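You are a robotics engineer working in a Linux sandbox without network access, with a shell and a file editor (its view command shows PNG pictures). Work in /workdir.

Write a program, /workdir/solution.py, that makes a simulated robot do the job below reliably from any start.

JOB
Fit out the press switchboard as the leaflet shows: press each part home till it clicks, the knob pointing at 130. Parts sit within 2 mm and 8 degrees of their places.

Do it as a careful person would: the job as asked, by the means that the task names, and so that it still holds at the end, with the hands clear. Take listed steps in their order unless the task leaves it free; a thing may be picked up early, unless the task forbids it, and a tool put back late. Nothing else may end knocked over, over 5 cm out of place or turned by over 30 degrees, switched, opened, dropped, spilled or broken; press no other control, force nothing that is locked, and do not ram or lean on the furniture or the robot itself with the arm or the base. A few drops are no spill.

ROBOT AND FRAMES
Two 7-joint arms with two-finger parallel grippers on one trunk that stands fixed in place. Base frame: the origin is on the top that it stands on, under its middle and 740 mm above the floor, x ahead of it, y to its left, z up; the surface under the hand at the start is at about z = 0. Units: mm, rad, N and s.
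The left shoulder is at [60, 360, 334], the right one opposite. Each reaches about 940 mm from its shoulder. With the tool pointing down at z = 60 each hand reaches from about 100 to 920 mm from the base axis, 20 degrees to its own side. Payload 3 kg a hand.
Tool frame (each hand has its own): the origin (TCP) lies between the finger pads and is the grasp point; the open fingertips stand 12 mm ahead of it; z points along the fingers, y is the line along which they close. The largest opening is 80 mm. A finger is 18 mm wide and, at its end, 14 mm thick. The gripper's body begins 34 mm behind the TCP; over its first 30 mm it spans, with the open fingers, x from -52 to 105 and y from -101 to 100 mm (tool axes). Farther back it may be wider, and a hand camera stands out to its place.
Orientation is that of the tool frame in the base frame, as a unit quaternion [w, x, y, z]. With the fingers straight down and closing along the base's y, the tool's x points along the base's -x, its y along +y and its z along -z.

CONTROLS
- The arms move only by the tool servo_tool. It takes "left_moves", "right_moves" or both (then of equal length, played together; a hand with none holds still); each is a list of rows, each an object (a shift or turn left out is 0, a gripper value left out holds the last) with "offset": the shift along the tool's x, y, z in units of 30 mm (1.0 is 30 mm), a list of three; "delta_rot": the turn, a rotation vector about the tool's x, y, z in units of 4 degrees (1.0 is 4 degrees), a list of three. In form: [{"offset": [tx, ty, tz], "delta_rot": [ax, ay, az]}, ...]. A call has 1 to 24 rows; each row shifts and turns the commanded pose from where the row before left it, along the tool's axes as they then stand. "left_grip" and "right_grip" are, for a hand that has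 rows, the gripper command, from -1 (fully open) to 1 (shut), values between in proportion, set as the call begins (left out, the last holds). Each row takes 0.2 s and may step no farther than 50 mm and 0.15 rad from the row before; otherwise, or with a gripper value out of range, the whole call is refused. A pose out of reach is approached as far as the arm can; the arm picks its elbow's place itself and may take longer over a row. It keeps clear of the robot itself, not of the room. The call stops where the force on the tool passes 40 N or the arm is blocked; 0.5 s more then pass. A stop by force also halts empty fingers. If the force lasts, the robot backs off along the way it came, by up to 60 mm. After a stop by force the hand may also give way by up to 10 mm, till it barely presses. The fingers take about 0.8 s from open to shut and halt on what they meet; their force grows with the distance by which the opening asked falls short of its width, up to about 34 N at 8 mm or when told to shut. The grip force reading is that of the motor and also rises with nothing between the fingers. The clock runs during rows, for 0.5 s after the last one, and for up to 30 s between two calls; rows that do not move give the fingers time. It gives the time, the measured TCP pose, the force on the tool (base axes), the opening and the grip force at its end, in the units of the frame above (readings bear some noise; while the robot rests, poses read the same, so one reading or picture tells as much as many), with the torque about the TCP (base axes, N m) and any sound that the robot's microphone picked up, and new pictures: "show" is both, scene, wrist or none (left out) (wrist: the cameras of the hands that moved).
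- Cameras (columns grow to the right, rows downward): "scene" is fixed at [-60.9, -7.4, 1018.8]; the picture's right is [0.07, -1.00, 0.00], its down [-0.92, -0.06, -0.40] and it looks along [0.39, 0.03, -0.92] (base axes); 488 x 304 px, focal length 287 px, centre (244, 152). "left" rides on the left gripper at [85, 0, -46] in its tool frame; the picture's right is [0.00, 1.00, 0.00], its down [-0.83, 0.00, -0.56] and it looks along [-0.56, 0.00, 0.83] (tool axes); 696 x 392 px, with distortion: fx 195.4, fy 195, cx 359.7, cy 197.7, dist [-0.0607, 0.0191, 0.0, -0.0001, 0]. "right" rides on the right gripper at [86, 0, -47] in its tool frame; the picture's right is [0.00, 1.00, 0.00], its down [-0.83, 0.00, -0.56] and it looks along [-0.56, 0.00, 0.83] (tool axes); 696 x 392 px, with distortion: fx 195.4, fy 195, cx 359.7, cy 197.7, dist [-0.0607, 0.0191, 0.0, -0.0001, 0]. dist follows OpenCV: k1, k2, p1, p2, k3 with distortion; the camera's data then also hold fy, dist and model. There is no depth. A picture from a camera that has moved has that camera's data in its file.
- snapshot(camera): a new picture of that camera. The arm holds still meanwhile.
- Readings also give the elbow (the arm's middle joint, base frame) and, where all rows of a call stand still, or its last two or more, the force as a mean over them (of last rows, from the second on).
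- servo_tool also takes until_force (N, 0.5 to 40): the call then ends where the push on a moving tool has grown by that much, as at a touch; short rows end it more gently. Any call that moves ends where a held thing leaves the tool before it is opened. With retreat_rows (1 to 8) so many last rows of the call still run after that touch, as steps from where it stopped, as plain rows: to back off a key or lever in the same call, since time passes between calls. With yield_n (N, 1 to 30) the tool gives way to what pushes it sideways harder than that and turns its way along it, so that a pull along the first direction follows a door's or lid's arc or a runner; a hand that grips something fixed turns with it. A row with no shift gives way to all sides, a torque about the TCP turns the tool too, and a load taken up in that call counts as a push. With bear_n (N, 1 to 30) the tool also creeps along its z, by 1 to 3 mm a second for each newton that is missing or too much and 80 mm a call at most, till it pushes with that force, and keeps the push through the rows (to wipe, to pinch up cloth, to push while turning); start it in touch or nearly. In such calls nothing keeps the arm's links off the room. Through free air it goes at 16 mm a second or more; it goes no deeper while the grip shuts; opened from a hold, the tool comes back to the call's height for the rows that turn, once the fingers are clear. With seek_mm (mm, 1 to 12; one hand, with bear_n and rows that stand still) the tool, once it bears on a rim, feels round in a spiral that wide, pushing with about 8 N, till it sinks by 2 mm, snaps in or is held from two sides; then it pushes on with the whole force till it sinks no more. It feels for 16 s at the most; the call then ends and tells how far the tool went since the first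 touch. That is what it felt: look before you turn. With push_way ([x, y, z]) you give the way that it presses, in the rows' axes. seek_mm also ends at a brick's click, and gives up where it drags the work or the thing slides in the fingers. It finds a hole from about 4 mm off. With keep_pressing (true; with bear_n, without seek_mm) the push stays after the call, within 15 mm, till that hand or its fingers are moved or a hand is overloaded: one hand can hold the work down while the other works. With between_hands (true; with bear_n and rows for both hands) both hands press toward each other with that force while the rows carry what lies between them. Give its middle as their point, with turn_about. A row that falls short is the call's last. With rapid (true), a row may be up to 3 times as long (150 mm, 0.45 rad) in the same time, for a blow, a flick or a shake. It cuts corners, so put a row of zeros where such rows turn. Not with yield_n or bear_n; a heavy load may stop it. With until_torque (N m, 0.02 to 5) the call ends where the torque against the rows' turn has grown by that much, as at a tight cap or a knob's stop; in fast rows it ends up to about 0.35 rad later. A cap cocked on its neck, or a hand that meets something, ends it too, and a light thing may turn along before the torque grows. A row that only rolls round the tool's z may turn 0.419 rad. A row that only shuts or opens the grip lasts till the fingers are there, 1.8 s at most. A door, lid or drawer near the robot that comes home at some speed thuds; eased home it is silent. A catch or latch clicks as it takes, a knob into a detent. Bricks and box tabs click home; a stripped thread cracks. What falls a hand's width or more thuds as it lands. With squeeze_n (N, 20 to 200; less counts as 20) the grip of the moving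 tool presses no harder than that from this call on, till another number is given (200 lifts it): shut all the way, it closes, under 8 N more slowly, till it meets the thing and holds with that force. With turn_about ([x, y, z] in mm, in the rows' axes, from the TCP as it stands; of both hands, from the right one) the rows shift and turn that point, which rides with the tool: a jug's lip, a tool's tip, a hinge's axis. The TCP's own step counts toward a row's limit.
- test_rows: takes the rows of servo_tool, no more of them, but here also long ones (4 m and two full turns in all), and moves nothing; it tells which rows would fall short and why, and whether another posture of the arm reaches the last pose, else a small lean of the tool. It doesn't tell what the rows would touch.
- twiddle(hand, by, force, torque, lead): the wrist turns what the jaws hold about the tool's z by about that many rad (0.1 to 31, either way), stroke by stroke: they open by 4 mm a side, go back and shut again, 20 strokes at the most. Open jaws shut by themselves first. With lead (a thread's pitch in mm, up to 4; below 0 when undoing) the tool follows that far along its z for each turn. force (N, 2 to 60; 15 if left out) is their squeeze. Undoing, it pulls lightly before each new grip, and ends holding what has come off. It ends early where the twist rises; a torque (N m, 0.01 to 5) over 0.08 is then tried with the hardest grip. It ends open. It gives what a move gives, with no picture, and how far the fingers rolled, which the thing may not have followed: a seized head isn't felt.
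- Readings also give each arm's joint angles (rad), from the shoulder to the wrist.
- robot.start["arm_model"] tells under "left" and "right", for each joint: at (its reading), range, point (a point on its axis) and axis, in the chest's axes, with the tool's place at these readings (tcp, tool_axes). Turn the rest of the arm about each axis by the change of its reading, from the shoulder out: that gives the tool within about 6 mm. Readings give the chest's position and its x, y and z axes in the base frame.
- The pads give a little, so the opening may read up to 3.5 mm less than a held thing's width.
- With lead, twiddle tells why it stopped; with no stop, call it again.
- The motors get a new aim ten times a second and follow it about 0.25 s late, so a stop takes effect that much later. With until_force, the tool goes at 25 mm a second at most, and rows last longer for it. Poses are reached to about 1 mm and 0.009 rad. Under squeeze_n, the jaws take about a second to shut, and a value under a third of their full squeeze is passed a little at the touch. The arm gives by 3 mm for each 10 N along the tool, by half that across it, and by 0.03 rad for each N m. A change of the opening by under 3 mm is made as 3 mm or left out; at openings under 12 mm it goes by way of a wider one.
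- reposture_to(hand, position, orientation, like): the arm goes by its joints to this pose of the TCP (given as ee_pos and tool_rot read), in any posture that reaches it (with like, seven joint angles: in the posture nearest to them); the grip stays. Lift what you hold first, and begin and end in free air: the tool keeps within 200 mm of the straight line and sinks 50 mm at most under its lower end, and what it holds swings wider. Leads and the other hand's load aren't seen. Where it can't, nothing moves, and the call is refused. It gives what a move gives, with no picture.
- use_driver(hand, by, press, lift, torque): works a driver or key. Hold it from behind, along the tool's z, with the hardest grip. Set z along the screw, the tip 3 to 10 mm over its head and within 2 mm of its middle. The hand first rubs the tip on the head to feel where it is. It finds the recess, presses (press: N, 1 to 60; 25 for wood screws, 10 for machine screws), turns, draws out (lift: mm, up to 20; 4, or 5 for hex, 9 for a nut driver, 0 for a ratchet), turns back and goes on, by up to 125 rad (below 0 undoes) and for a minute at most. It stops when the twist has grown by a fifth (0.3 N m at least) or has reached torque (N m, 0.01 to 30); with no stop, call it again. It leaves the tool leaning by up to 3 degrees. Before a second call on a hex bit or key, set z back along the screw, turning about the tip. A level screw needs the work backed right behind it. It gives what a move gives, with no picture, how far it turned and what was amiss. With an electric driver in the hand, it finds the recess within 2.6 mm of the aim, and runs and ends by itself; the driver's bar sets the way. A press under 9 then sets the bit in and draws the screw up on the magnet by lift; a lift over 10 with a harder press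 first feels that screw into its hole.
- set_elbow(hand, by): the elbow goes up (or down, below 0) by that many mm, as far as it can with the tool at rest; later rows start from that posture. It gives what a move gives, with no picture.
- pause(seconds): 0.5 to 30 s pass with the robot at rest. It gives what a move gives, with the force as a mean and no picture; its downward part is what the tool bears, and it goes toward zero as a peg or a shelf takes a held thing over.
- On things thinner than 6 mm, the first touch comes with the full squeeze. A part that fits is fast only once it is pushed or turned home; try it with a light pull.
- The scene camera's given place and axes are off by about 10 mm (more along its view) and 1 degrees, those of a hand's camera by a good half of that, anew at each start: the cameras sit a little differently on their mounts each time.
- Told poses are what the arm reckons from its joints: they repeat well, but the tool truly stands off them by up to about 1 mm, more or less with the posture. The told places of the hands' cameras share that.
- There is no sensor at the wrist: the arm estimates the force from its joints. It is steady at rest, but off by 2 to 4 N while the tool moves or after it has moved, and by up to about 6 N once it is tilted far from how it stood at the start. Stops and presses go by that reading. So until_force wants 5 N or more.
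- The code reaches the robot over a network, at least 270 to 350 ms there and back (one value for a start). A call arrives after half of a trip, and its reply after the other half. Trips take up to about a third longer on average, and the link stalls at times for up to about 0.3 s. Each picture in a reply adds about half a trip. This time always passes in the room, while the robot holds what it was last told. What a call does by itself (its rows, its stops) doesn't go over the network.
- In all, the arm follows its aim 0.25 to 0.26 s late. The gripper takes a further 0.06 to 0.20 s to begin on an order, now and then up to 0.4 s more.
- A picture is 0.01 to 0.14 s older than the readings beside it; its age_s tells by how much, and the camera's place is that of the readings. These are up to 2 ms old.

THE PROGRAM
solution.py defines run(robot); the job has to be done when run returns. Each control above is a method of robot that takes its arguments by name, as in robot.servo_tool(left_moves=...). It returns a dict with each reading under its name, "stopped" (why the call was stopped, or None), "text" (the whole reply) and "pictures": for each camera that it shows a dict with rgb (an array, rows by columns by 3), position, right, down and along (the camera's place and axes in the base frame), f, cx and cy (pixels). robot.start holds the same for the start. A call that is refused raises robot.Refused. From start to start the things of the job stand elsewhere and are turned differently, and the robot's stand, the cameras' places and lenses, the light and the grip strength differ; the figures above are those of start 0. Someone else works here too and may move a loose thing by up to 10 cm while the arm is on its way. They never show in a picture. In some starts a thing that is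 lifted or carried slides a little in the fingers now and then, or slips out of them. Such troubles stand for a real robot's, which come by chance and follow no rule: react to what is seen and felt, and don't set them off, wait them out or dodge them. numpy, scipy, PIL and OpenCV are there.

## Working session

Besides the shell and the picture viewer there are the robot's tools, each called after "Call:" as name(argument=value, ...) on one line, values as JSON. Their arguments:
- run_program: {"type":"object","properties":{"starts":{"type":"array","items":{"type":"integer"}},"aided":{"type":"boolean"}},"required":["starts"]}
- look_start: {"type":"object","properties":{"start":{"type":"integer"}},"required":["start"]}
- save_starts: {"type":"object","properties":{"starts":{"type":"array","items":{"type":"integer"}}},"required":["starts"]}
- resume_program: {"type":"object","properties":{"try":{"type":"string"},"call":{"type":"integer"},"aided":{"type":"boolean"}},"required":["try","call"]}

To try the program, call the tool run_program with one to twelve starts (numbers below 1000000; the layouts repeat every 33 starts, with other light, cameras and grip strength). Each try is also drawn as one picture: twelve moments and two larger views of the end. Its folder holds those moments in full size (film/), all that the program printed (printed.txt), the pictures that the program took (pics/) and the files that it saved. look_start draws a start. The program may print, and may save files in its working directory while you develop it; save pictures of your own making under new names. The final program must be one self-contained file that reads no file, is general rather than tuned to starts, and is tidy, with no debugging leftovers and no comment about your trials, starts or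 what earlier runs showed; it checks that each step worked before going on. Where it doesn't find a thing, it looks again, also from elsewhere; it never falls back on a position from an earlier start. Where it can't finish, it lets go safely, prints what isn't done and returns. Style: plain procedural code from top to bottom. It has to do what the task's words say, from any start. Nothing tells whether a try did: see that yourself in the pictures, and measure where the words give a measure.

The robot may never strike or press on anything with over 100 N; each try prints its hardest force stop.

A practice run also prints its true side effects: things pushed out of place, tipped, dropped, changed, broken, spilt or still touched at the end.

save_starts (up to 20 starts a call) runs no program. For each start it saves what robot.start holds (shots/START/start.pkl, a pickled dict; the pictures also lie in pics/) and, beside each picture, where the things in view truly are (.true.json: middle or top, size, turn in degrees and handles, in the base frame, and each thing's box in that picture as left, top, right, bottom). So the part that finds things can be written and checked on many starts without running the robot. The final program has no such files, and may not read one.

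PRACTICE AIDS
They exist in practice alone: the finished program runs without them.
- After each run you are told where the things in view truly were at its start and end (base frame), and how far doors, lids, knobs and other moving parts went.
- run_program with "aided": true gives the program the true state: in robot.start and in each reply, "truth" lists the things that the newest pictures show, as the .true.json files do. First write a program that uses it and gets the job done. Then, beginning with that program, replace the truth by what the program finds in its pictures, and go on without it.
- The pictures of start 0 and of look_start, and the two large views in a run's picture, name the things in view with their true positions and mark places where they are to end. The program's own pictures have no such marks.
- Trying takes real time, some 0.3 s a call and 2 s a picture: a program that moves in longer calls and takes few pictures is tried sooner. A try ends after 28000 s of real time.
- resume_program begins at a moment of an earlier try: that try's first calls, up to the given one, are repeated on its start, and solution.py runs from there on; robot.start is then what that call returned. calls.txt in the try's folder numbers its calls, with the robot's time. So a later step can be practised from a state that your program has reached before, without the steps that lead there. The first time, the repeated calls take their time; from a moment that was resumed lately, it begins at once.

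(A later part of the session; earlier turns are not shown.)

```bash
cd /workdir; cat dev/p3_arm.py
```

```text
# ---------------------------------------------------------------- the arms' geometry

SHOULDER = {"left": np.array([60.0, 360.0, 334.0]), "right": np.array([60.0, -360.0, 334.0])}
SENSE = {"left": np.array([-1, 1, -1, 1, -1, 1, -1.0]), "right": np.ones(7)}
UPPER_ARM, FOREARM, WRIST = np.array([82.5, 0, 316]), np.array([-82.5, 0, 384]), np.array([-88.0, 0, 207])
JOINT_LOW = np.array([-2.862, -1.728, -2.862, 0.105, -2.862, -0.576, -3.648])
JOINT_HIGH = np.array([2.862, 1.728, 2.862, 3.037, 2.862, 2.6, 2.077])
PARKED = np.array([-1.1, -0.65, 0.0, 2.4, 0.0, 1.39, -0.8])
CAMERA = pose([85, 0, -46], np.array([[0, 1, 0], [-0.8266, 0, -0.5628], [-0.5628, 0, 0.8266]]).T)

# Balls (x, y, z, radius) that cover the links, each in the frame that it rides on.
LINK_BALLS = [np.array(balls, float) for balls in (
    [[-85, 0, -290, 91], [-10, 0, -280, 91], [0, 0, -190, 66], [0, 0, -110, 64]],
    [[0, -60, -10, 66], [0, 60, 0, 66], [0, 0, 0, 62]],
    [[0, 15, 85, 62], [0, 0, 165, 60], [20, 15, 240, 62], [82, 52, 316, 60], [82, -52, 316, 60]],
    [[-65, -15, 75, 62], [-82, 0, 160, 58]],
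    [[0, 45, -160, 48], [0, 80, -85, 42], [0, 70, 0, 56], [0, 0, 0, 56]],
    [[-88, 0, -20, 52], [-88, 0, 25, 48], [-88, 0, 65, 46]],
    [[0, y, z, 30] for y in (-78, -39, 0, 39, 78) for z in (-58, -98)]
    + [[0, 65, -142, 30], [-32, 0, -66, 26], [88, 0, -64, 25], [50, 0, -86, 12]]
    + [[0, y, z, 15] for y in (-52, -18, 18, 52) for z in (-22, 0)])]
RADII = np.concatenate([balls[:, 3] for balls in LINK_BALLS])
LINK_OF = np.concatenate([[i] * len(balls) for i, balls in enumerate(LINK_BALLS)])
WRIST_BALL = np.nonzero(LINK_OF == 4)[0][-1]
SELF_PAIRS = np.nonzero(LINK_OF[None] >= LINK_OF[:, None] + np.where(LINK_OF[:, None] < 2, 3, 4))


def hand_points(width):
    """Points on the two fingers, opened to this width, and on the rest of the hand, in the tool frame."""
    sections = [(12, 7, 0, 13), (9.5, 9, 0, 14), (2, 9, 0, 14), (-6, 9, 0, 15), (-15, 10, 9, 21), (-25, 10.5, 12, 26),
                (-34, 10.5, 2, 26)]
    fingers = np.vstack([lattice((-x, 0, x), side * (width / 2 + np.linspace(inner, outer, 3)), [z])
                         for z, x, inner, outer in sections for side in (-1, 1)])
    along = np.linspace(-102, 102, 17)
    ring = np.linspace(0, 2 * np.pi, 12, endpoint=False)
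    body = np.vstack([
        lattice((-17, 0, 17), along, [-34]), lattice((-20, 20), along, (-42, -58, -75, -92, -110)),
        lattice((-52, -42, -33), (-17, -6, 6, 17), [-46]), lattice([-52], (-17, -6, 6, 17), (-58, -70, -83)),
        carry(pose([88, 0, -63], CAMERA[:3, :3]), lattice((-15, 0, 15), (-13, 0, 13), (-13, 0, 13))),
        [[35, 0, -88], [50, 0, -82], [65, 0, -76]],
        np.column_stack([44 * np.cos(ring), 44 * np.sin(ring), np.full(12, -116)])])
    return fingers, body


def link_frames(hand, joints):
    """Places and axes of the links, from the foot to the tool, for postures (n, 7)."""
    q = np.atleast_2d(joints) * SENSE[hand]
    shoulder = np.broadcast_to(SHOULDER[hand], (len(q), 3))
    first = about(2, q[:, 0])
    upper = first @ about(1, q[:, 1]) @ about(2, q[:, 2])
    elbow = shoulder + upper @ UPPER_ARM
    fore = upper @ about(1, q[:, 3])
    wrist = elbow + fore @ FOREARM
    fifth = fore @ about(2, q[:, 4])
    sixth = fifth @ about(1, q[:, 5])
    return [(shoulder, np.broadcast_to(np.eye(3), first.shape)), (shoulder, first), (shoulder, upper), (elbow, fore),
            (wrist, fifth), (wrist, sixth), (wrist + sixth @ WRIST, sixth @ about(2, q[:, 6]))]


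def tool_pose(hand, joints):
    place, rot = link_frames(hand, joints)[-1]
    return pose(place[0], rot[0])


def ball_places(hand, joints):
    return np.concatenate([place[:, None] + balls[:, :3] @ rot.transpose(0, 2, 1)
                           for (place, rot), balls in zip(link_frames(hand, joints), LINK_BALLS)], 1)


def postures(hand, tool, steps=72):
    """All postures that reach a tool pose, for a row of angles of the last joint."""
    q7 = np.linspace(JOINT_LOW[6] + 0.08, JOINT_HIGH[6] - 0.08, steps) * SENSE[hand][6]
    sixth = tool[:3, :3] @ about(2, -q7)
    reach = tool[:3, 3] - sixth @ WRIST - SHOULDER[hand]
    a, b = np.linalg.norm(UPPER_ARM), np.linalg.norm(FOREARM)
    cos_bend = ((reach ** 2).sum(1) - a * a - b * b) / (2 * a * b)
    q4 = np.arccos(np.clip(cos_bend, -1, 1)) + np.arctan2(82.5, 316) + np.arctan2(82.5, 384)
    in_fore = about(1, -q4) @ UPPER_ARM + FOREARM
    in_sixth = np.einsum("nji,nj->ni", sixth, reach)
    sin5 = -in_sixth[:, 1] / in_fore[:, 0]
    valid = (np.abs(cos_bend) < 1) & (np.abs(sin5) < 1)
    q4, q7, sixth, in_fore, in_sixth, sin5 = (v[valid] for v in (q4, q7, sixth, in_fore, in_sixth, sin5))
    found = []
    for q5 in (np.arcsin(sin5), np.pi - np.arcsin(sin5)):
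        q6 = np.arctan2(in_fore[:, 0] * np.cos(q5), in_fore[:, 2]) - np.arctan2(in_sixth[:, 0], in_sixth[:, 2])
        upper = sixth @ about(1, -q6) @ about(2, -q5) @ about(1, -q4)
        for s in (1, -1):
            found.append(np.column_stack([
                np.arctan2(s * upper[:, 1, 2], s * upper[:, 0, 2]), s * np.arccos(np.clip(upper[:, 2, 2], -1, 1)),
                np.arctan2(s * upper[:, 2, 1], -s * upper[:, 2, 0]), q4, q5, q6, q7]))
    q = np.vstack(found) * SENSE[hand]
    q[:, :6] = (q[:, :6] + np.pi) % (2 * np.pi) - np.pi
    return q[np.all((q > JOINT_LOW + 0.05) & (q < JOINT_HIGH - 0.05), axis=1)]


def joints_of(job, hand):
    return np.array(job["now"][hand + "_joint angles"])


def other(hand):
    return HANDS[1 - HANDS.index(hand)]


def room_left(hand, joints, blocks, other_joints, links=7):
    """Least distance of the arm's first links from the room, and the room that the arm has from the robot itself."""
    balls = ball_places(hand, joints).astype(np.float32)
    moving = (LINK_OF > 1) & (LINK_OF < links)
    to_room = clearance(balls[:, moving], blocks, RADII[moving])
    i, j = SELF_PAIRS
    to_self = (np.linalg.norm(balls[:, i] - balls[:, j], axis=2) - RADII[i] - RADII[j]).min(1)
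    others = ball_places(other(hand), other_joints)[0].astype(np.float32)
    squares = (balls ** 2).sum(2)[:, :, None] + (others ** 2).sum(1) - 2 * balls @ others.T
    to_other = (np.sqrt(np.maximum(squares, 0)) - RADII[:, None] - RADII - 25 * (LINK_OF > 0)).min((1, 2))
    wrist = balls[:, WRIST_BALL]
    to_shoulder, to_trunk = np.linalg.norm(wrist - SHOULDER[other(hand)], axis=1), np.linalg.norm(wrist[:, :2], axis=1)
    return to_room, np.min([to_self - 10, to_other - 15, to_shoulder - 262, to_trunk - 203], axis=0)


def to_feet(places):
    """How far some places are from the nearer arm's foot, on the level."""
    return np.min([np.linalg.norm((places - foot)[..., :2], axis=-1) for foot in SHOULDER.values()], axis=0)


def off_feet(tools):
    """At which of some tool poses the hand keeps clear of both arms' feet."""
    balls, clear = LINK_BALLS[-1], np.ones(len(tools), bool)
    for shoulder in SHOULDER.values():
        near = np.linalg.norm((tools[:, :3, 3] - shoulder)[:, :2], axis=1) < 280
        places = balls[:, :3] @ tools[near, :3, :3].transpose(0, 2, 1) + tools[near, None, :3, 3] - shoulder
        for *middle, radius in LINK_BALLS[0]:
            clear[near] &= np.all(np.linalg.norm(places - middle, axis=2) - balls[:, 3] > radius + 22, axis=1)
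    return clear


def strain(hand, joints, blocks):
    """How awkward postures are: near limits, stretched, elbow low or close to something. Infinite if unsafe."""
    to_room, to_robot = room_left(hand, joints, blocks, PARKED, links=6)
    margin = np.minimum(joints - JOINT_LOW, JOINT_HIGH - joints)
    frames = link_frames(hand, joints)
    cost = (np.maximum(0, 1 - margin / 0.35) ** 2).sum(1) * 2 + np.maximum(0, 1.2 - joints[:, 3]) * 3
    cost += np.maximum(0, 560 - frames[3][0][:, 2]) / 200 + joints ** 2 @ [0.1, 0, 0.1, 0, 0.05, 0, 0]
    cost += np.maximum(0, 0.4 - joints[:, 5]) * 3
    across = -np.sign(SHOULDER[hand][1]) * frames[4][0][:, 1]
    cost += np.maximum(0, across - 120) / 70 + np.maximum(0, 45 - to_room) / 25 + np.maximum(0, 45 - to_robot) / 25
    return np.where((to_room > 12) & (to_robot > 12), cost, np.inf)


def rated_postures(hand, tools, blocks):
    """The postures at the first of some nearby tool poses from which the rest can be reached, and their strain."""
    costs = later = None
    for tool in tools[::-1]:
        q = postures(hand, tool)
        own = strain(hand, q, blocks) if len(q) else np.zeros(0)
        if later is not None:
            change = np.abs(q[:, None] - later[None]).max(2)
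            onward = np.where(change < 0.7, costs + np.maximum(0, change - 0.3) * 3, np.inf)
            own = np.maximum(own, onward.min(1, initial=np.inf))
        costs, later = own[np.isfinite(own)], q[np.isfinite(own)]
        if not len(later):
            break
    return later, costs


def best_posture(hand, tools, blocks, near=PARKED, pull=0.25):
    """The easiest of those postures, drawn toward a given one, and its cost; None if there is none."""
    q, costs = rated_postures(hand, tools, blocks)
    costs = costs + pull * np.linalg.norm(q - near, axis=1)
    return (q[costs.argmin()], costs.min()) if len(q) else (None, np.inf)


# ---------------------------------------------------------------- moving

def measured(job, hand):
    w, x, y, z = job["now"][hand + "_tool_rot"]
    return pose(job["now"][hand + "_ee_pos"] + job["shift"][hand], Rotation.from_quat([x, y, z, w]).as_matrix())


def opening(job, hand):
    return job["now"][hand + "_gripper_width"]


def let_slip(job, hand):
    """Whether a part that the hand had taken has left it."""
    return bool(job["held"][hand]) and opening(job, hand) < 0.3 * job["held"][hand]


def note_reply(job, hand, reply, aim):
    """Keep a reply and the pose that the hand is now told to hold; True if it got there."""
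    job["now"] = reply
    if reply.get("heard"):
        job["heard"].append(str(reply["heard"]))
        log(job, "    heard", reply["heard"], __import__("sys")._getframe(2).f_code.co_name, __import__("sys")._getframe(3).f_code.co_name)  # DEV
    distance, angle = gap(aim, measured(job, hand))
    arrived = not reply["stopped"] and distance < 4 and angle < 0.04
    job["aim"][hand] = aim if arrived else measured(job, hand)
    return arrived


def rows_through(job, hand, tools):
    steps = [inverse(a) @ b for a, b in zip([job["aim"][hand], *tools], tools)]
    return {hand + "_moves": [{"offset": (step[:3, 3] / 30).tolist(),
                               "delta_rot": (np.degrees(turn_vector(step[:3, :3])) / 4).tolist()} for step in steps]}


def line_to(job, hand, goal, step):
    """Poses on the straight line from the tool's to a goal, about step mm apart."""
    start = job["aim"][hand]
    distance, angle = gap(start, goal)
    count = int(np.clip(np.ceil(max(distance / step, angle / 0.1)), 1, 24))
    change = np.append(goal[:3, 3] - start[:3, 3], turn_vector(goal[:3, :3] @ start[:3, :3].T))
    return [nudged(start, change * (k + 1) / count, start[:3, 3]) for k in range(count)]


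def follow(job, hand, tools, **options):
    """Take the tool through some poses, one a row; True if it got to the last."""
    try:
        return note_reply(job, hand, job["robot"].servo_tool(**rows_through(job, hand, tools), **options), tools[-1])
    except job["robot"].Refused:
        log(job, "rows refused", hand, __import__("sys").exc_info()[1])  # DEV
        return False


def move(job, hand, goal, step=20.0, **options):
    return follow(job, hand, line_to(job, hand, goal, step), **options)


def in_reach(job, hand, goal):
    """Whether the arm itself reckons that it can go straight to a goal."""
    reply = job["robot"].test_rows(**rows_through(job, hand, line_to(job, hand, goal, 10)))
    if "fall short" in reply["text"]: log(job, "out of reach", hand, np.round(joints_of(job, hand), 2).tolist(), goal[:3, 3], reply["text"][:150])  # DEV
    return "fall short" not in reply["text"]


def hold_still(job, hand, rows=1, **options):
    return note_reply(job, hand, job["robot"].servo_tool(**{hand + "_moves": [{}] * rows}, **options), job["aim"][hand])


def set_opening(job, hand, width, **options):
    hold_still(job, hand, **{hand + "_grip": float(np.clip(1 - width / 40, -1, 1))}, **options)


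def ways_free(job, hand, starts, ends, blocks):
    """Which straight ways through the joints keep clear, or as clear as their ends let them.

    A held part also stays low and over the bench.
    """
    share = np.linspace(0, 1, int(np.abs(ends - starts).max() / 0.09) + 3)
    q = (starts[:, None] * (1 - share[:, None]) + ends[:, None] * share[:, None]).reshape(-1, 7)
    rooms = list(room_left(hand, q, blocks, joints_of(job, other(hand))))
    if job["held"][hand]:
        place, rot = link_frames(hand, q)[-1]
        on_board = carry(inverse(job["board"]), place)
        rooms += [clearance((place + rot[:, :, 2] * 10)[:, None], blocks, 40.0),
                  np.minimum(on_board - [-330, -480, 0], [300, 700, 450] - on_board).min(1)]
    free, slope = np.ones(len(starts), bool), 20 * np.maximum(np.abs(ends - starts).max(1, keepdims=True) - 0.5, 0)
    for room, wanted in zip(rooms, (30, 18, 15, 0)):
        room = room.reshape(len(starts), -1)
        easing = np.minimum(room[:, :1] + slope * share, room[:, -1:] + slope * (1 - share)) - 4
        free &= np.all(room >= np.minimum(wanted, easing), axis=1)
    return free


def shortened(job, hand, path, blocks):
    """A row of postures without those that can be left out; the first is dropped too."""
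    if len(path) < 2:
        return []
    free = ways_free(job, hand, np.tile(path[0], (len(path) - 1, 1)), np.array(path[1:]), blocks)
    farthest = np.nonzero(free)[0].max(initial=0) + 1
    return [path[farthest]] + shortened(job, hand, path[farthest:], blocks)


def find_path(job, hand, start, goal, blocks):
    """Postures to go through, the goal last, found by growing trees from both ends; None if there is no way."""
    random, trees = np.random.default_rng(0), ([[start]], [[goal]])
    easy, tried = np.array([0, -0.1, 0, 2.0, 0, 1.1, 0]), set()
    for spread in np.linspace(0.1, 0.7, 10):
        pairs = sorted(set(itertools.product(*(range(len(tree)) for tree in trees))) - tried,
                       key=lambda pair: np.linalg.norm(trees[0][pair[0]][-1] - trees[1][pair[1]][-1]))[:40]
        tried.update(pairs)
        joined = [trees[0][i] + trees[1][j][::-1] for i, j in pairs]
        ends = np.array([(trees[0][i][-1], trees[1][j][-1]) for i, j in pairs]).reshape(-1, 2, 7)
        free = ways_free(job, hand, ends[:, 0], ends[:, 1], blocks) if pairs else []
        if np.any(free):
            path = min(itertools.compress(joined, free), key=lambda p: np.linalg.norm(np.diff(p, axis=0), axis=1).sum())
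            return shortened(job, hand, path, blocks)
        for tree in trees:
            share, lift = random.uniform(0, 1, (2, 50, 1))
            via = start * (1 - share) + goal * share
            via += (easy - via) * lift * [0.3, 1, 0.6, 1, 0.6, 1, 0] + random.normal(0, spread, via.shape)
            tips = np.array([branch[-1] for branch in tree])
            distances, nearest = cKDTree(tips).query(via)
            via = tips[nearest] + (via - tips[nearest]) * np.minimum(1, 1.2 / distances)[:, None]
            via = np.clip(via, JOINT_LOW + 0.15, JOINT_HIGH - 0.15)
            to_room, to_robot = room_left(hand, via, blocks, joints_of(job, other(hand)))
            good = (to_room > 35) & (to_robot > 20) & ways_free(job, hand, tips[nearest], via, blocks)
            tree += [tree[k] + [q] for k, q in zip(nearest[good], via[good])]
    return None


def level_path(job, hand, start, goal, blocks):
    """Postures, the goal last, that carry the tool low and in short steps round the arm's foot; or None."""
    ends, rots = link_frames(hand, np.array([start, goal]))[-1]
    count = int(max(np.linalg.norm(ends[1] - ends[0]) / 110, np.abs(goal - start).max() / 0.55)) + 2
    first, last = (ends - SHOULDER[hand]) @ [1, 1j, 0]
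    for lift, (bulge, droop) in itertools.product((15, 35, 60, 90, 130), ((0, 0), (0.25, 0), (0.25, 0.6))):
        paths, costs = start[None, None], np.zeros(1)
        for share in np.arange(1, count) / count:
            place = first * (last / first) ** share * (1 + bulge * np.sin(np.pi * share))
            place = SHOULDER[hand] * [1, 1, 0] + [place.real, place.imag, ends[:, 2].max() + lift]
            rot = tool_pose(hand, start + (goal - start) * share)[:3, :3]
            ahead = rots[0, :, 2] * (1 - share) + rots[1, :, 2] * share - droop * UP
            options = postures(hand, pose(place, Rotation.align_vectors([ahead], [rot[:, 2]])[0].as_matrix() @ rot))
            to_room, to_robot = room_left(hand, options, blocks, PARKED) if len(options) else (0, 0)
            options = options[(to_room > 25) & (to_robot > 15)].reshape(-1, 7)
            if not len(options):
                break
            totals = costs + ((options[:, None] - paths[:, -1]) ** 2).sum(2)
            paths, costs = np.concatenate([paths[totals.argmin(1)], options[:, None]], 1), totals.min(1)
        else:
            path = np.vstack([paths[(costs + ((paths[:, -1] - goal) ** 2).sum(1)).argmin()], goal])
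            if np.abs(np.diff(path, axis=0)).max() < 1.9 and ways_free(job, hand, path[:-1], path[1:], blocks).all():
                return list(path[1:])
    return None


def glide(job, hand, joints, tool):
    """The tool's way of a move by the joints, gone in rows; given up where the elbow comes near something."""
    start = joints_of(job, hand)
    postures_on_way = np.linspace(start, joints, int(np.abs(joints - start) @ [20, 20, 15, 15, 8, 8, 8]) + 2)[1:]
    tools = [tool_pose(hand, q) for q in postures_on_way[:-1]] + [tool]
    for first in range(0, len(tools), 12):
        arrived = follow(job, hand, tools[first:first + 12], until_force=20)
        if not arrived or room_left(hand, joints_of(job, hand), obstacles(job), PARKED, links=5)[0] < 20:
            log(job, "glide failed", hand, job["now"]["stopped"], brief(measured(job, hand), tools[min(first + 11, len(tools) - 1)]))  # DEV
            return False
    return True


def swing(job, hand, joints, tool):
    """One move by the joints, halved while the tool would stray far from a straight line."""
    start = joints_of(job, hand)
    places = link_frames(hand, np.linspace(start, joints, 9))[-1][0]
    stray = np.linalg.norm(places - np.linspace(places[0], places[-1], 9), axis=1).max()
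    if stray > 150 or places[:, 2].min() < min(places[0, 2], places[-1, 2]) - 35:
        middle = (start + joints) / 2
        if not swing(job, hand, middle, tool_pose(hand, middle)):
            return False
    x, y, z, w = Rotation.from_matrix(tool[:3, :3]).as_quat().tolist()
    try:
        reply = job["robot"].reposture_to(hand=hand, position=(tool[:3, 3] - job["shift"][hand]).tolist(),
                                          orientation=[w, x, y, z], like=joints.tolist())
    except job["robot"].Refused:
        log(job, "refused", hand, np.round(start, 2).tolist(), np.round(joints, 2).tolist(), __import__("sys").exc_info()[1])  # DEV
        return glide(job, hand, joints, tool)
    if reply["stopped"]:  # DEV
        log(job, "swing stopped", hand, np.round(joints, 2), reply[hand + "_joint angles"], reply["stopped"])  # DEV
    return note_reply(job, hand, reply, tool)


def is_parked(job, hand):
    return np.abs(joints_of(job, hand) - PARKED).max() < 0.4


def park(job, hand):
    for _ in range(4):
        if is_parked(job, hand) or travel(job, hand, PARKED):
            return
        move(job, hand, shifted(job["aim"][hand], np.clip(400 - job["aim"][hand][2, 3], 0, 60) * UP), until_force=15)


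def travel(job, hand, joints, tool=None):
    """Bring the arm to a posture through free air, the other arm parked first; True if it got there."""
    if joints is not PARKED:
        park(job, other(hand))
    if not is_parked(job, other(hand)) and room_left(hand, joints, [], joints_of(job, other(hand)))[1] < 18:
        log(job, "other arm in the way", hand)  # DEV
        return False
    way = job, hand, joints_of(job, hand), joints, airspace(job)
    path = job["held"][hand] and level_path(*way) or find_path(*way)
    if job["held"][hand]: log(job, "  carry", level_path(*way) is not None, path and [tool_pose(hand, q)[:3, 3].round().tolist() for q in path])  # DEV
    if path is None:
        log(job, "no path", hand, np.round(joints_of(job, hand), 2).tolist(), np.round(joints, 2).tolist())  # DEV
        return False
    tools = [tool_pose(hand, q) for q in path[:-1]] + [tool_pose(hand, joints) if tool is None else tool]
    for q, at in zip(path, tools):
        before = joints_of(job, hand)
        if not swing(job, hand, q, at):
            if job["now"]["stopped"] and not let_slip(job, hand):
                swing(job, hand, before, tool_pose(hand, before))
            return False
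    return True


def viewpoints(job, hand, eye, target, blocks):
    """Ways to hold the camera at eye with the target in view and clear of the fingers, the easiest first."""
    ahead = unit(np.asarray(target, float) - eye)
    base = unit(np.cross(ahead, [0.3, 1, 0.1]))
    found = []
    for roll in np.arange(12) * np.pi / 6:
        right = turn(ahead * roll) @ base
        for nod in (0.05, 0.4):
            camera = pose(eye, np.column_stack([right, np.cross(ahead, right), ahead]) @ about(0, -nod))
            tool = camera @ inverse(CAMERA)
            tool[:3, :3] = turn(turn_vector(tool[:3, :3]))
            hand_balls = LINK_BALLS[-1]
            if clearance(carry(tool, hand_balls[:, :3]), blocks, hand_balls[:, 3]) < 22:
                continue
            joints, cost = best_posture(hand, [tool], blocks, joints_of(job, hand))
            if joints is not None:
                found.append((cost + nod, joints, tool))
    return sorted(found, key=lambda way: way[0])
```

```bash
cd /workdir; cat dev/p1_geom.py dev/p2_models.py dev/lib.py dev/devtools.py
```

```text
"""Fit out the press switchboard: two fuse carriers, relay, timer, two lamps, knob and cover.

The hand cameras are calibrated on the switchboard. Then, in the leaflet's order, each part is located by fitting
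its shape to pictures, taken in a grip that lets it be turned upright, checked in the hand, felt into its socket
and pressed till it clicks. A part that no grip can bring there is first laid down anew or pushed into the open,
a neighbour in its way is moved aside, and a part that has been moved or lost is looked for again.
Lengths are in mm, angles in rad, poses are 4 x 4 matrices.
"""
import functools
import itertools

import cv2
import numpy as np
from scipy.spatial import ConvexHull, cKDTree
from scipy.spatial.transform import Rotation

HANDS = ("left", "right")
UP = np.array([0.0, 0.0, 1.0])


# ---------------------------------------------------------------- poses

def unit(v):
    v = np.asarray(v, float)
    return v / np.maximum(np.linalg.norm(v, axis=-1, keepdims=True), 1e-12)


def turn(vector):
    return Rotation.from_rotvec(vector).as_matrix()


def turn_vector(rot):
    return Rotation.from_matrix(rot).as_rotvec()


def about(axis, angle):
    """Turns about x (0), y (1) or z (2), for one angle or an array of them."""
    c, s = np.cos(angle), np.sin(angle)
    i, j = (axis + 1) % 3, (axis + 2) % 3
    rot = np.zeros(np.shape(angle) + (3, 3))
    rot[..., axis, axis] = 1
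    rot[..., i, i], rot[..., i, j], rot[..., j, i], rot[..., j, j] = c, -s, s, c
    return rot


def pose(position=(0, 0, 0), rot=None):
    out = np.eye(4)
    out[:3, 3] = position
    if rot is not None:
        out[:3, :3] = rot
    return out


def inverse(a):
    return pose(-a[:3, :3].T @ a[:3, 3], a[:3, :3].T)


def carry(a, points):
    return np.asarray(points, float) @ a[:3, :3].T + a[:3, 3]


def shifted(a, by):
    return pose(a[:3, 3] + by, a[:3, :3])


def nudged(frame, change, centre):
    """A pose after a shift and a turn about a centre, both given in the base axes."""
    rot = turn(change[3:])
    return pose(centre + rot @ (frame[:3, 3] - centre) + change[:3], rot @ frame[:3, :3])


def gap(a, b):
    """Distance and angle between two poses."""
    return np.linalg.norm(a[:3, 3] - b[:3, 3]), np.linalg.norm(turn_vector(a[:3, :3].T @ b[:3, :3]))


def lattice(*axes):
    return np.array(list(itertools.product(*axes)), float)


def block(low, high, frame=None):
    """A box-shaped obstacle: its pose and half sizes."""
    low, high = np.array(low, float), np.array(high, float)
    middle = pose((low + high) / 2)
    return (middle if frame is None else frame @ middle), (high - low) / 2


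def clearance(points, blocks, radii=0.0, far=60.0):
    """For point sets (..., n, 3), the least distance of each set from the blocks, up to far."""
    flat = points.reshape(-1, 3).astype(np.float32)
    reach = far + np.max(radii)
    least = np.full(len(flat), reach, np.float32)
    low, high = flat.min(0) - reach, flat.max(0) + reach
    for frame, half in blocks:
        span = np.abs(frame[:3, :3]) @ half
        if np.any(frame[:3, 3] - span > high) or np.any(frame[:3, 3] + span < low):
            continue
        local = frame[:3, :3].T.astype(np.float32) @ flat.T
        local -= (frame[:3, 3] @ frame[:3, :3]).astype(np.float32)[:, None]
        over = np.abs(local) - half.astype(np.float32)[:, None]
        inside = np.minimum(over.max(0), 0)
        np.maximum(over, 0, out=over)
        np.minimum(least, np.sqrt((over * over).sum(0)) + inside, out=least)
    return np.minimum((least.reshape(points.shape[:-1]) - radii).min(-1), far)


# ---------------------------------------------------------------- shapes

def solid(points, colour):
    """A convex solid of one colour."""
    hull = ConvexHull(points)
    points = np.asarray(points, float)[hull.vertices]
    middle = (points.min(0) + points.max(0)) / 2
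    return {"points": points, "planes": np.unique(hull.equations.round(5), axis=0), "colour": colour,
            "middle": middle, "radius": np.linalg.norm(points - middle, axis=1).max()}


def box(x, y, z0, z1, colour, at=(0, 0), edge=0.0):
    """A box of x by y between two heights, its edges rounded by edge."""
    core = lattice((edge - x / 2, x / 2 - edge), (edge - y / 2, y / 2 - edge), (z0 + edge, z1 - edge))
    bulge = unit([way for way in lattice(*[(-1, 0, 1)] * 3) if way.any()]) * edge * 1.03
    return solid((core[:, None] + bulge).reshape(-1, 3) + [*at, 0], colour)


def prism(outline, z0, z1, colour, at=(0, 0)):
    return solid([[x + at[0], y + at[1], z] for x, y in outline for z in (z0, z1)], colour)


def lathe(profile, colour, at=(0, 0), sides=24):
    """A round solid from (diameter, height) pairs."""
    angles = np.arange(sides) * 2 * np.pi / sides
    grow = 2 / (1 + np.cos(np.pi / sides))
    return solid([[at[0] + grow * d / 2 * np.cos(a), at[1] + grow * d / 2 * np.sin(a), z]
                  for d, z in profile for a in angles], colour)


def bevelled(x, y, cut=3.5):
    return [(sx * (x / 2 - a), sy * (y / 2 - cut + a)) for sx in (-1, 1) for sy in (-1, 1) for a in (0, cut)]


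def pins(places):
    return [lathe([(3.6, 0), (3.6, -10), (2.4, -11)], "brass", at, 8) for at in places]


def lamp(colour):
    return [lathe([(22, 0), (20.3, 13.5), (18, 16.5), (13, 18)], colour),
            lathe([(12.2, 0), (12.2, -9.5), (10, -11)], "brass")]


# Each part in its own frame: the origin on the face that it sits on, the axes those of the switchboard.
RELAY_PINS, TIMER_PINS = [(10, 8), (10, -8), (-10, 0)], [(12, 13), (12, -13), (-12, 6), (-12, -6)]
SHAPES = {
    "fuse": [box(60, 24, 0, 8, "white", edge=1.5), box(44, 14.4, 5, 26, "white", edge=2.5)]
    + [box(9.6, 2.2, -11, 0, "brass", (x, 0), 0.6) for x in (-19, 19)],
    "relay": [box(36, 30, 0, 42, "orange", edge=2), prism([(10.5, 0), (-8.5, 9), (-8.5, -9)], 41.5, 42.4, "white"),
              box(0.7, 24, 15, 27, "label", (-17.9, 0))] + pins(RELAY_PINS),
    "timer": [box(44, 44, 0, 56, "blue", edge=2), lathe([(33, 55.5), (33, 56.3)], "white"),
              prism([(15.7, 0), (-0.8, 2.9), (-0.8, -2.9)], 56, 56.5, "red"), box(0.7, 36, 22, 34, "label", (-21.9, 0))]
    + pins(TIMER_PINS),
    "red lamp": lamp("red"),
    "green lamp": lamp("green"),
    "knob": [lathe([(32, 0.2), (32, 12), (30, 18.5), (28, 19.7)], "black"), lathe([(27, 19), (27, 20)], "face"),
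             lathe([(31, 0), (31, 1)], "face"), box(11.7, 2.6, 19, 20.3, "white", (7.8, 0)),
             lathe([(6.6, -0.1), (6.6, 1)], "hole", sides=12)],
    "cover": [box(29, 59, 0, 22, "yellow", edge=0.6), box(23, 53, -0.1, 0, "hollow")]}
ROUND = ("red lamp", "green lamp", "knob")
HULLS = {kind: solid(np.vstack([shape["points"] for shape in shapes]), None) for kind, shapes in SHAPES.items()}
# How each part shows from afar: its hue, the height of its middle and its area.
LOOKS = {"fuse": ("grey", 21, 1150), "relay": ("orange", 25, 1650), "timer": ("blue", 34, 2400),
         "red lamp": ("red", 18, 350), "green lamp": ("green", 18, 400), "knob": ("grey", 17, 520),
         "cover": ("yellow", 23, 1900)}
# The directions, in a part's own frame, that point down when it lies on a flat top.
SIDES = [(1, 0, 0), (-1, 0, 0), (0, 1, 0), (0, -1, 0)]
RESTS = {"fuse": [(0, 0.961, 0.276), (0, -0.961, 0.276), (0, 0, 1)], "relay": SIDES + [(0, 0, 1)],
         "timer": SIDES + [(0, 0, 1), (0, 0, -1)], "red lamp": [(0.998, 0, 0.07), (0, 0, 1)],
         "green lamp": [(0.998, 0, 0.07), (0, 0, 1)], "knob": [(1, 0, 0), (0, 0, 1), (0, 0, -1)],
         "cover": SIDES + [(0, 0, 1), (0, 0, -1)]}

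# The switchboard's frame lies on the table under its middle. The seats stand in the leaflet's order.
SEATS = [("fuse", (40, 62, 66)), ("fuse", (40, 112, 66)), ("relay", (45, -10, 66)), ("timer", (45, -92, 66)),
         ("red lamp", (-48, 112, 65)), ("green lamp", (-48, 62, 65)), ("knob", (-52, -10, 55)),
         ("cover", (-52, -92, 52))]
MAT_TOP, STAND_TOP, PANEL_TOP, SOCKET_TOP = 12.0, 26.0, 52.0, 66.0
STANDS = [(36, 30, (60, 300)), (44, 44, (60, 210)), (64, 26, (-55, 205)), (64, 26, (-55, 270)),
          (24, 24, (-65, -200)), (24, 24, (-65, -260))]
SLOTS = [(40 + x, y) for y in (62, 112) for x in (-19, 19)]
HOLES = [(45 + x, y - 10) for x, y in RELAY_PINS] + [(45 + x, y - 92) for x, y in TIMER_PINS]
PANEL = box(190, 280, MAT_TOP - 1, PANEL_TOP, "panel", edge=3)
FITTINGS = ([prism(bevelled(68, 28), PANEL_TOP, SOCKET_TOP, "white", (40, y)) for y in (62, 112)]
            + [prism(bevelled(42, 36), PANEL_TOP, SOCKET_TOP, "brown", (45, -10)),
               prism(bevelled(50, 50), PANEL_TOP, SOCKET_TOP, "brown", (45, -92)),
               box(21.5, 50, PANEL_TOP, 66, "white", (-52, -92), 1),
               lathe([(6, PANEL_TOP), (6, 64.5)], "brass", (-52, -10))]
            + [lathe([(24, PANEL_TOP), (24, 65)], "panel", (-48, y)) for y in (62, 112)])
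MARKS = ([box(10.5, 3, 65.5, 66.1, "hole", at) for at in SLOTS]
         + [lathe([(4, 65.5), (4, 66.1)], "hole", at, 10) for at in HOLES]
         + [lathe([(13.6, 64.5), (13.6, 65.4)], "hole", (-48, y)) for y in (62, 112)]
         + [lathe([(15.6, PANEL_TOP), (15.6, 54.2)], "brass", (-52, -10))]
         + [lathe([(8.2, 66), (8.2, 67.6)], "brass", (-52, y - 92), 12) for y in (-16, 0, 16)])
SWITCHBOARD = [PANEL] + FITTINGS + MARKS
UNDERLAY = [box(280, 760, 0, MAT_TOP, "mat")] + [box(x, y, MAT_TOP, STAND_TOP, "wood", at) for x, y, at in STANDS]
LEAFLET = solid(carry(pose([165, 0, 0], about(1, np.radians(27))), lattice((0, 5), (-480, 60), (0, 300))), "label")
TRAY = (-158, 490, 0), (188, 835, 41)
SHORTS = [((190, 205, 0), (380, 245, 48)), ((150, 242, 0), (380, 290, 74)), ((147, 285, 0), (380, 350, 90)),
          ((166, 345, 0), (380, 405, 96)), ((198, 345, 0), (380, 465, 120))]


def middle_of(kind, at):
    return carry(at, HULLS[kind]["middle"])


def rest_ways(kind, down):
    """The part's resting directions; those of a round part turned toward a given one."""
    spin = about(2, np.arctan2(down[1], down[0]) if kind in ROUND else 0.0)
    return unit(RESTS[kind]) @ spin.T


def on_panel(board, place, margin=0):
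    return np.all(np.abs(carry(inverse(board), place)[:2]) - margin < [95, 140])


def ground_under(board, place):
    local = carry(inverse(board), place)
    height = PANEL_TOP if on_panel(board, place) else MAT_TOP * np.all(np.abs(local[:2]) < [140, 380])
    return carry(board, [local[0], local[1], height])[2]


def laid(kind, rot, down, place, ground):
    """The pose nearest to rot in which a direction of the part points down, its middle over a place on the ground."""
    rot = Rotation.align_vectors([-UP], [rot @ down])[0].as_matrix() @ rot
    origin = place - rot @ HULLS[kind]["middle"]
    return pose([origin[0], origin[1], ground + (HULLS[kind]["points"] @ down).max()], rot)


def bounds(shape, frame):
    return block(shape["points"].min(0), shape["points"].max(0), frame)


def part_blocks(kind, at):
    return [bounds(shape, at) for shape in SHAPES[kind] if np.ptp(shape["points"], axis=0).min() > 1.5]


def obstacles(job, without=None, give=0):
    """Blocks for the bench, the camera's post, the wall with its shelf and all that stands on the bench.

    The shorts and the leaflet, whose outlines are rough, may be taken to give way by some mm.
    """
    board = job["board"]
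    blocks = [block([-300, -1500, -60], [900, 1500, 0 if board is None else board[2, 3]]),
              block([-110, -45, 0], [85, 45, 120]), block([-200, -25, 0], [10, 35, 1100])]
    if board is None:
        return blocks + [block([150, -1500, 0], [900, 1500, 130]), block([540, -1500, 0], [900, 1500, 270]),
                         block([670, -1500, 0], [900, 1500, 900]), block([360, -1500, 665], [900, 1500, 900])]
    blocks += [block([355, -1500, 0], [500, 1500, 1200], board), block([50, -510, 665], [400, 510, 1000], board),
               block([-900, -1500, 0], [500, -1150, 1200], board)]
    bracket = board @ pose([150, 0, 667], about(1, np.radians(35)))
    blocks += [block([0, y - 30, -10], [280, y + 30, 100], bracket) for y in (-378, 378)]
    blocks += [bounds(shape, board) for shape in UNDERLAY + [PANEL] + FITTINGS]
    leaflet = board @ pose([142 + min(give, 22), 0, 0], about(1, np.radians(27)))
    blocks += [block([0, -480, 0], [60, 60, 300], leaflet), block(*TRAY, board)]
    blocks += [block(np.add(low, [give, 0, 0]), high - give * UP, board) for low, high in SHORTS]
    for part in job["parts"]:
        if part is not without and part["pose"] is not None:
            blocks += part_blocks(part["kind"], part["pose"])
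    return blocks


def airspace(job):
    """The obstacles for moves through the air: also a layer in which a loose part might lie anywhere."""
    return obstacles(job) + [block([-300, -1500, -60], [900, 1500, 75])]
import sys; sys.path.insert(0,'/workdir/dev')
from data import *
import time,re
globals().update(NS:=code('p1_geom','devtools','p2_models','p3_arm','p4_vision','p5_plan','p6_task'))
np.set_printoptions(precision=2,suppress=True,linewidth=170)
NS['log']=lambda job,*w: print(*w)
def stream(run):
    out=[None]
    with open(glob.glob('/workdir/runs/'+run)[0]+'/views.pkl','rb') as f:
        while True:
            try: v,j=pickle.load(f)
            except EOFError: return out
            v['rgb']=v['rgb'].astype(np.float32); j.update(reserved=[],failed=[],hands=HANDS,heard=[],ways={}); [p.setdefault('misses',0) for p in j['parts']]; out.append((v,j))
def pic(v,text=''):
    im=(255*(v['rgb']/255)**0.8).astype(np.uint8); cv2.putText(im,text,(3,16),0,.55,(255,255,0),1); return im
def overlay(job,view,shapes,frame,others,half=None,sc=2,reach=2,at=None,text=''):
    cam=camera_of(job,view); e=outline(view,cam,shapes,frame,others,2.5)
    im=(255*(view['rgb']/255)**0.75).astype(np.uint8); o=np.zeros(2)
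    if half:
        c=np.round(project(view,cam,frame[:3,3] if at is None else at)); o=c-half
        im=cv2.getRectSubPix(im,(2*half+1,2*half+1),(float(c[0]),float(c[1])))
    im=cv2.resize(im,None,fx=sc,fy=sc,interpolation=cv2.INTER_CUBIC)
    if len(e['points']):
        off,cl=find_edges(view,e,reach)
        for p,a,b in zip(e['pixels'],off,cl):
            q=np.round((p-o+.5)*sc-.5).astype(int)
            cv2.circle(im,(int(q[0]),int(q[1])),1,(0,255,255) if abs(a)<0.7 and b>.25 else (255,0,255),-1)
    cv2.putText(im,text,(2,12),0,0.42,(255,255,0),1)
    return im


import pickle, time as _time  # DEV
np.set_printoptions(precision=1, suppress=True, linewidth=170)  # DEV
NAMES = {'fuse': 'fuse', 'relay': 'relay', 'timer': 'timer', 'red lamp': 'red pilot', 'green lamp': 'green pilot', 'knob': 'knob', 'cover': 'cover'}  # DEV
def log(job, *words):  # DEV
    with open("log.txt", "a") as f: print("[%.0f|%.0f|v%d]" % (job["now"]["time"], _time.process_time(), job.get("count", 0)), *words, file=f)  # DEV
def keep_view(job, view):  # DEV
    job["count"] = job.get("count", 0) + 1  # DEV
    with open("views.pkl", "ab") as f: pickle.dump(({**view, "rgb": view["rgb"].astype(np.uint8)}, {k: job[k] for k in ("board", "mount", "shift", "held", "now", "aim", "camera to tool", "to do")} | {"parts": [{k: v for k, v in p.items() if k != "views"} for p in job["parts"]], "now": {k: v for k, v in job["now"].items() if k != "pictures"}}), f)  # DEV
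def brief(a, b):  # DEV
    return "%s %s" % (a[:3, 3] - b[:3, 3], np.degrees(turn_vector(a[:3, :3] @ b[:3, :3].T)))  # DEV
def describe(job, w):  # DEV
    f = lambda t: '%s%.0f' % ('c' if t[2, 0] < 0 else 'b', np.degrees(np.arccos(-t[2, 2]))) if t is not None else '-'  # DEV
    if not w: return "none"  # DEV
    if "shift" in w: return "%s pushing %s cost %.1f %s z %.0f" % (w["hand"], w["shift"], w["cost"], f(w["pick"]), w["pick"][2, 3])  # DEV
    b = w['target'] @ w['grasp']['tool']  # DEV
    s = '%s w%.0f cost %.1f %s>%s az%.0f' % (w['hand'], w['grasp']['width'], w['cost'], f(w['pick']), f(b), np.degrees(np.arctan2(-b[1, 2], -b[0, 2])))  # DEV
    return s + (' lay %s %s THEN %s' % (carry(inverse(job['board']), w['target'][:3, 3]).round(), -w['target'][2, :3], describe(job, w['onward'])) if 'onward' in w else '')  # DEV
```

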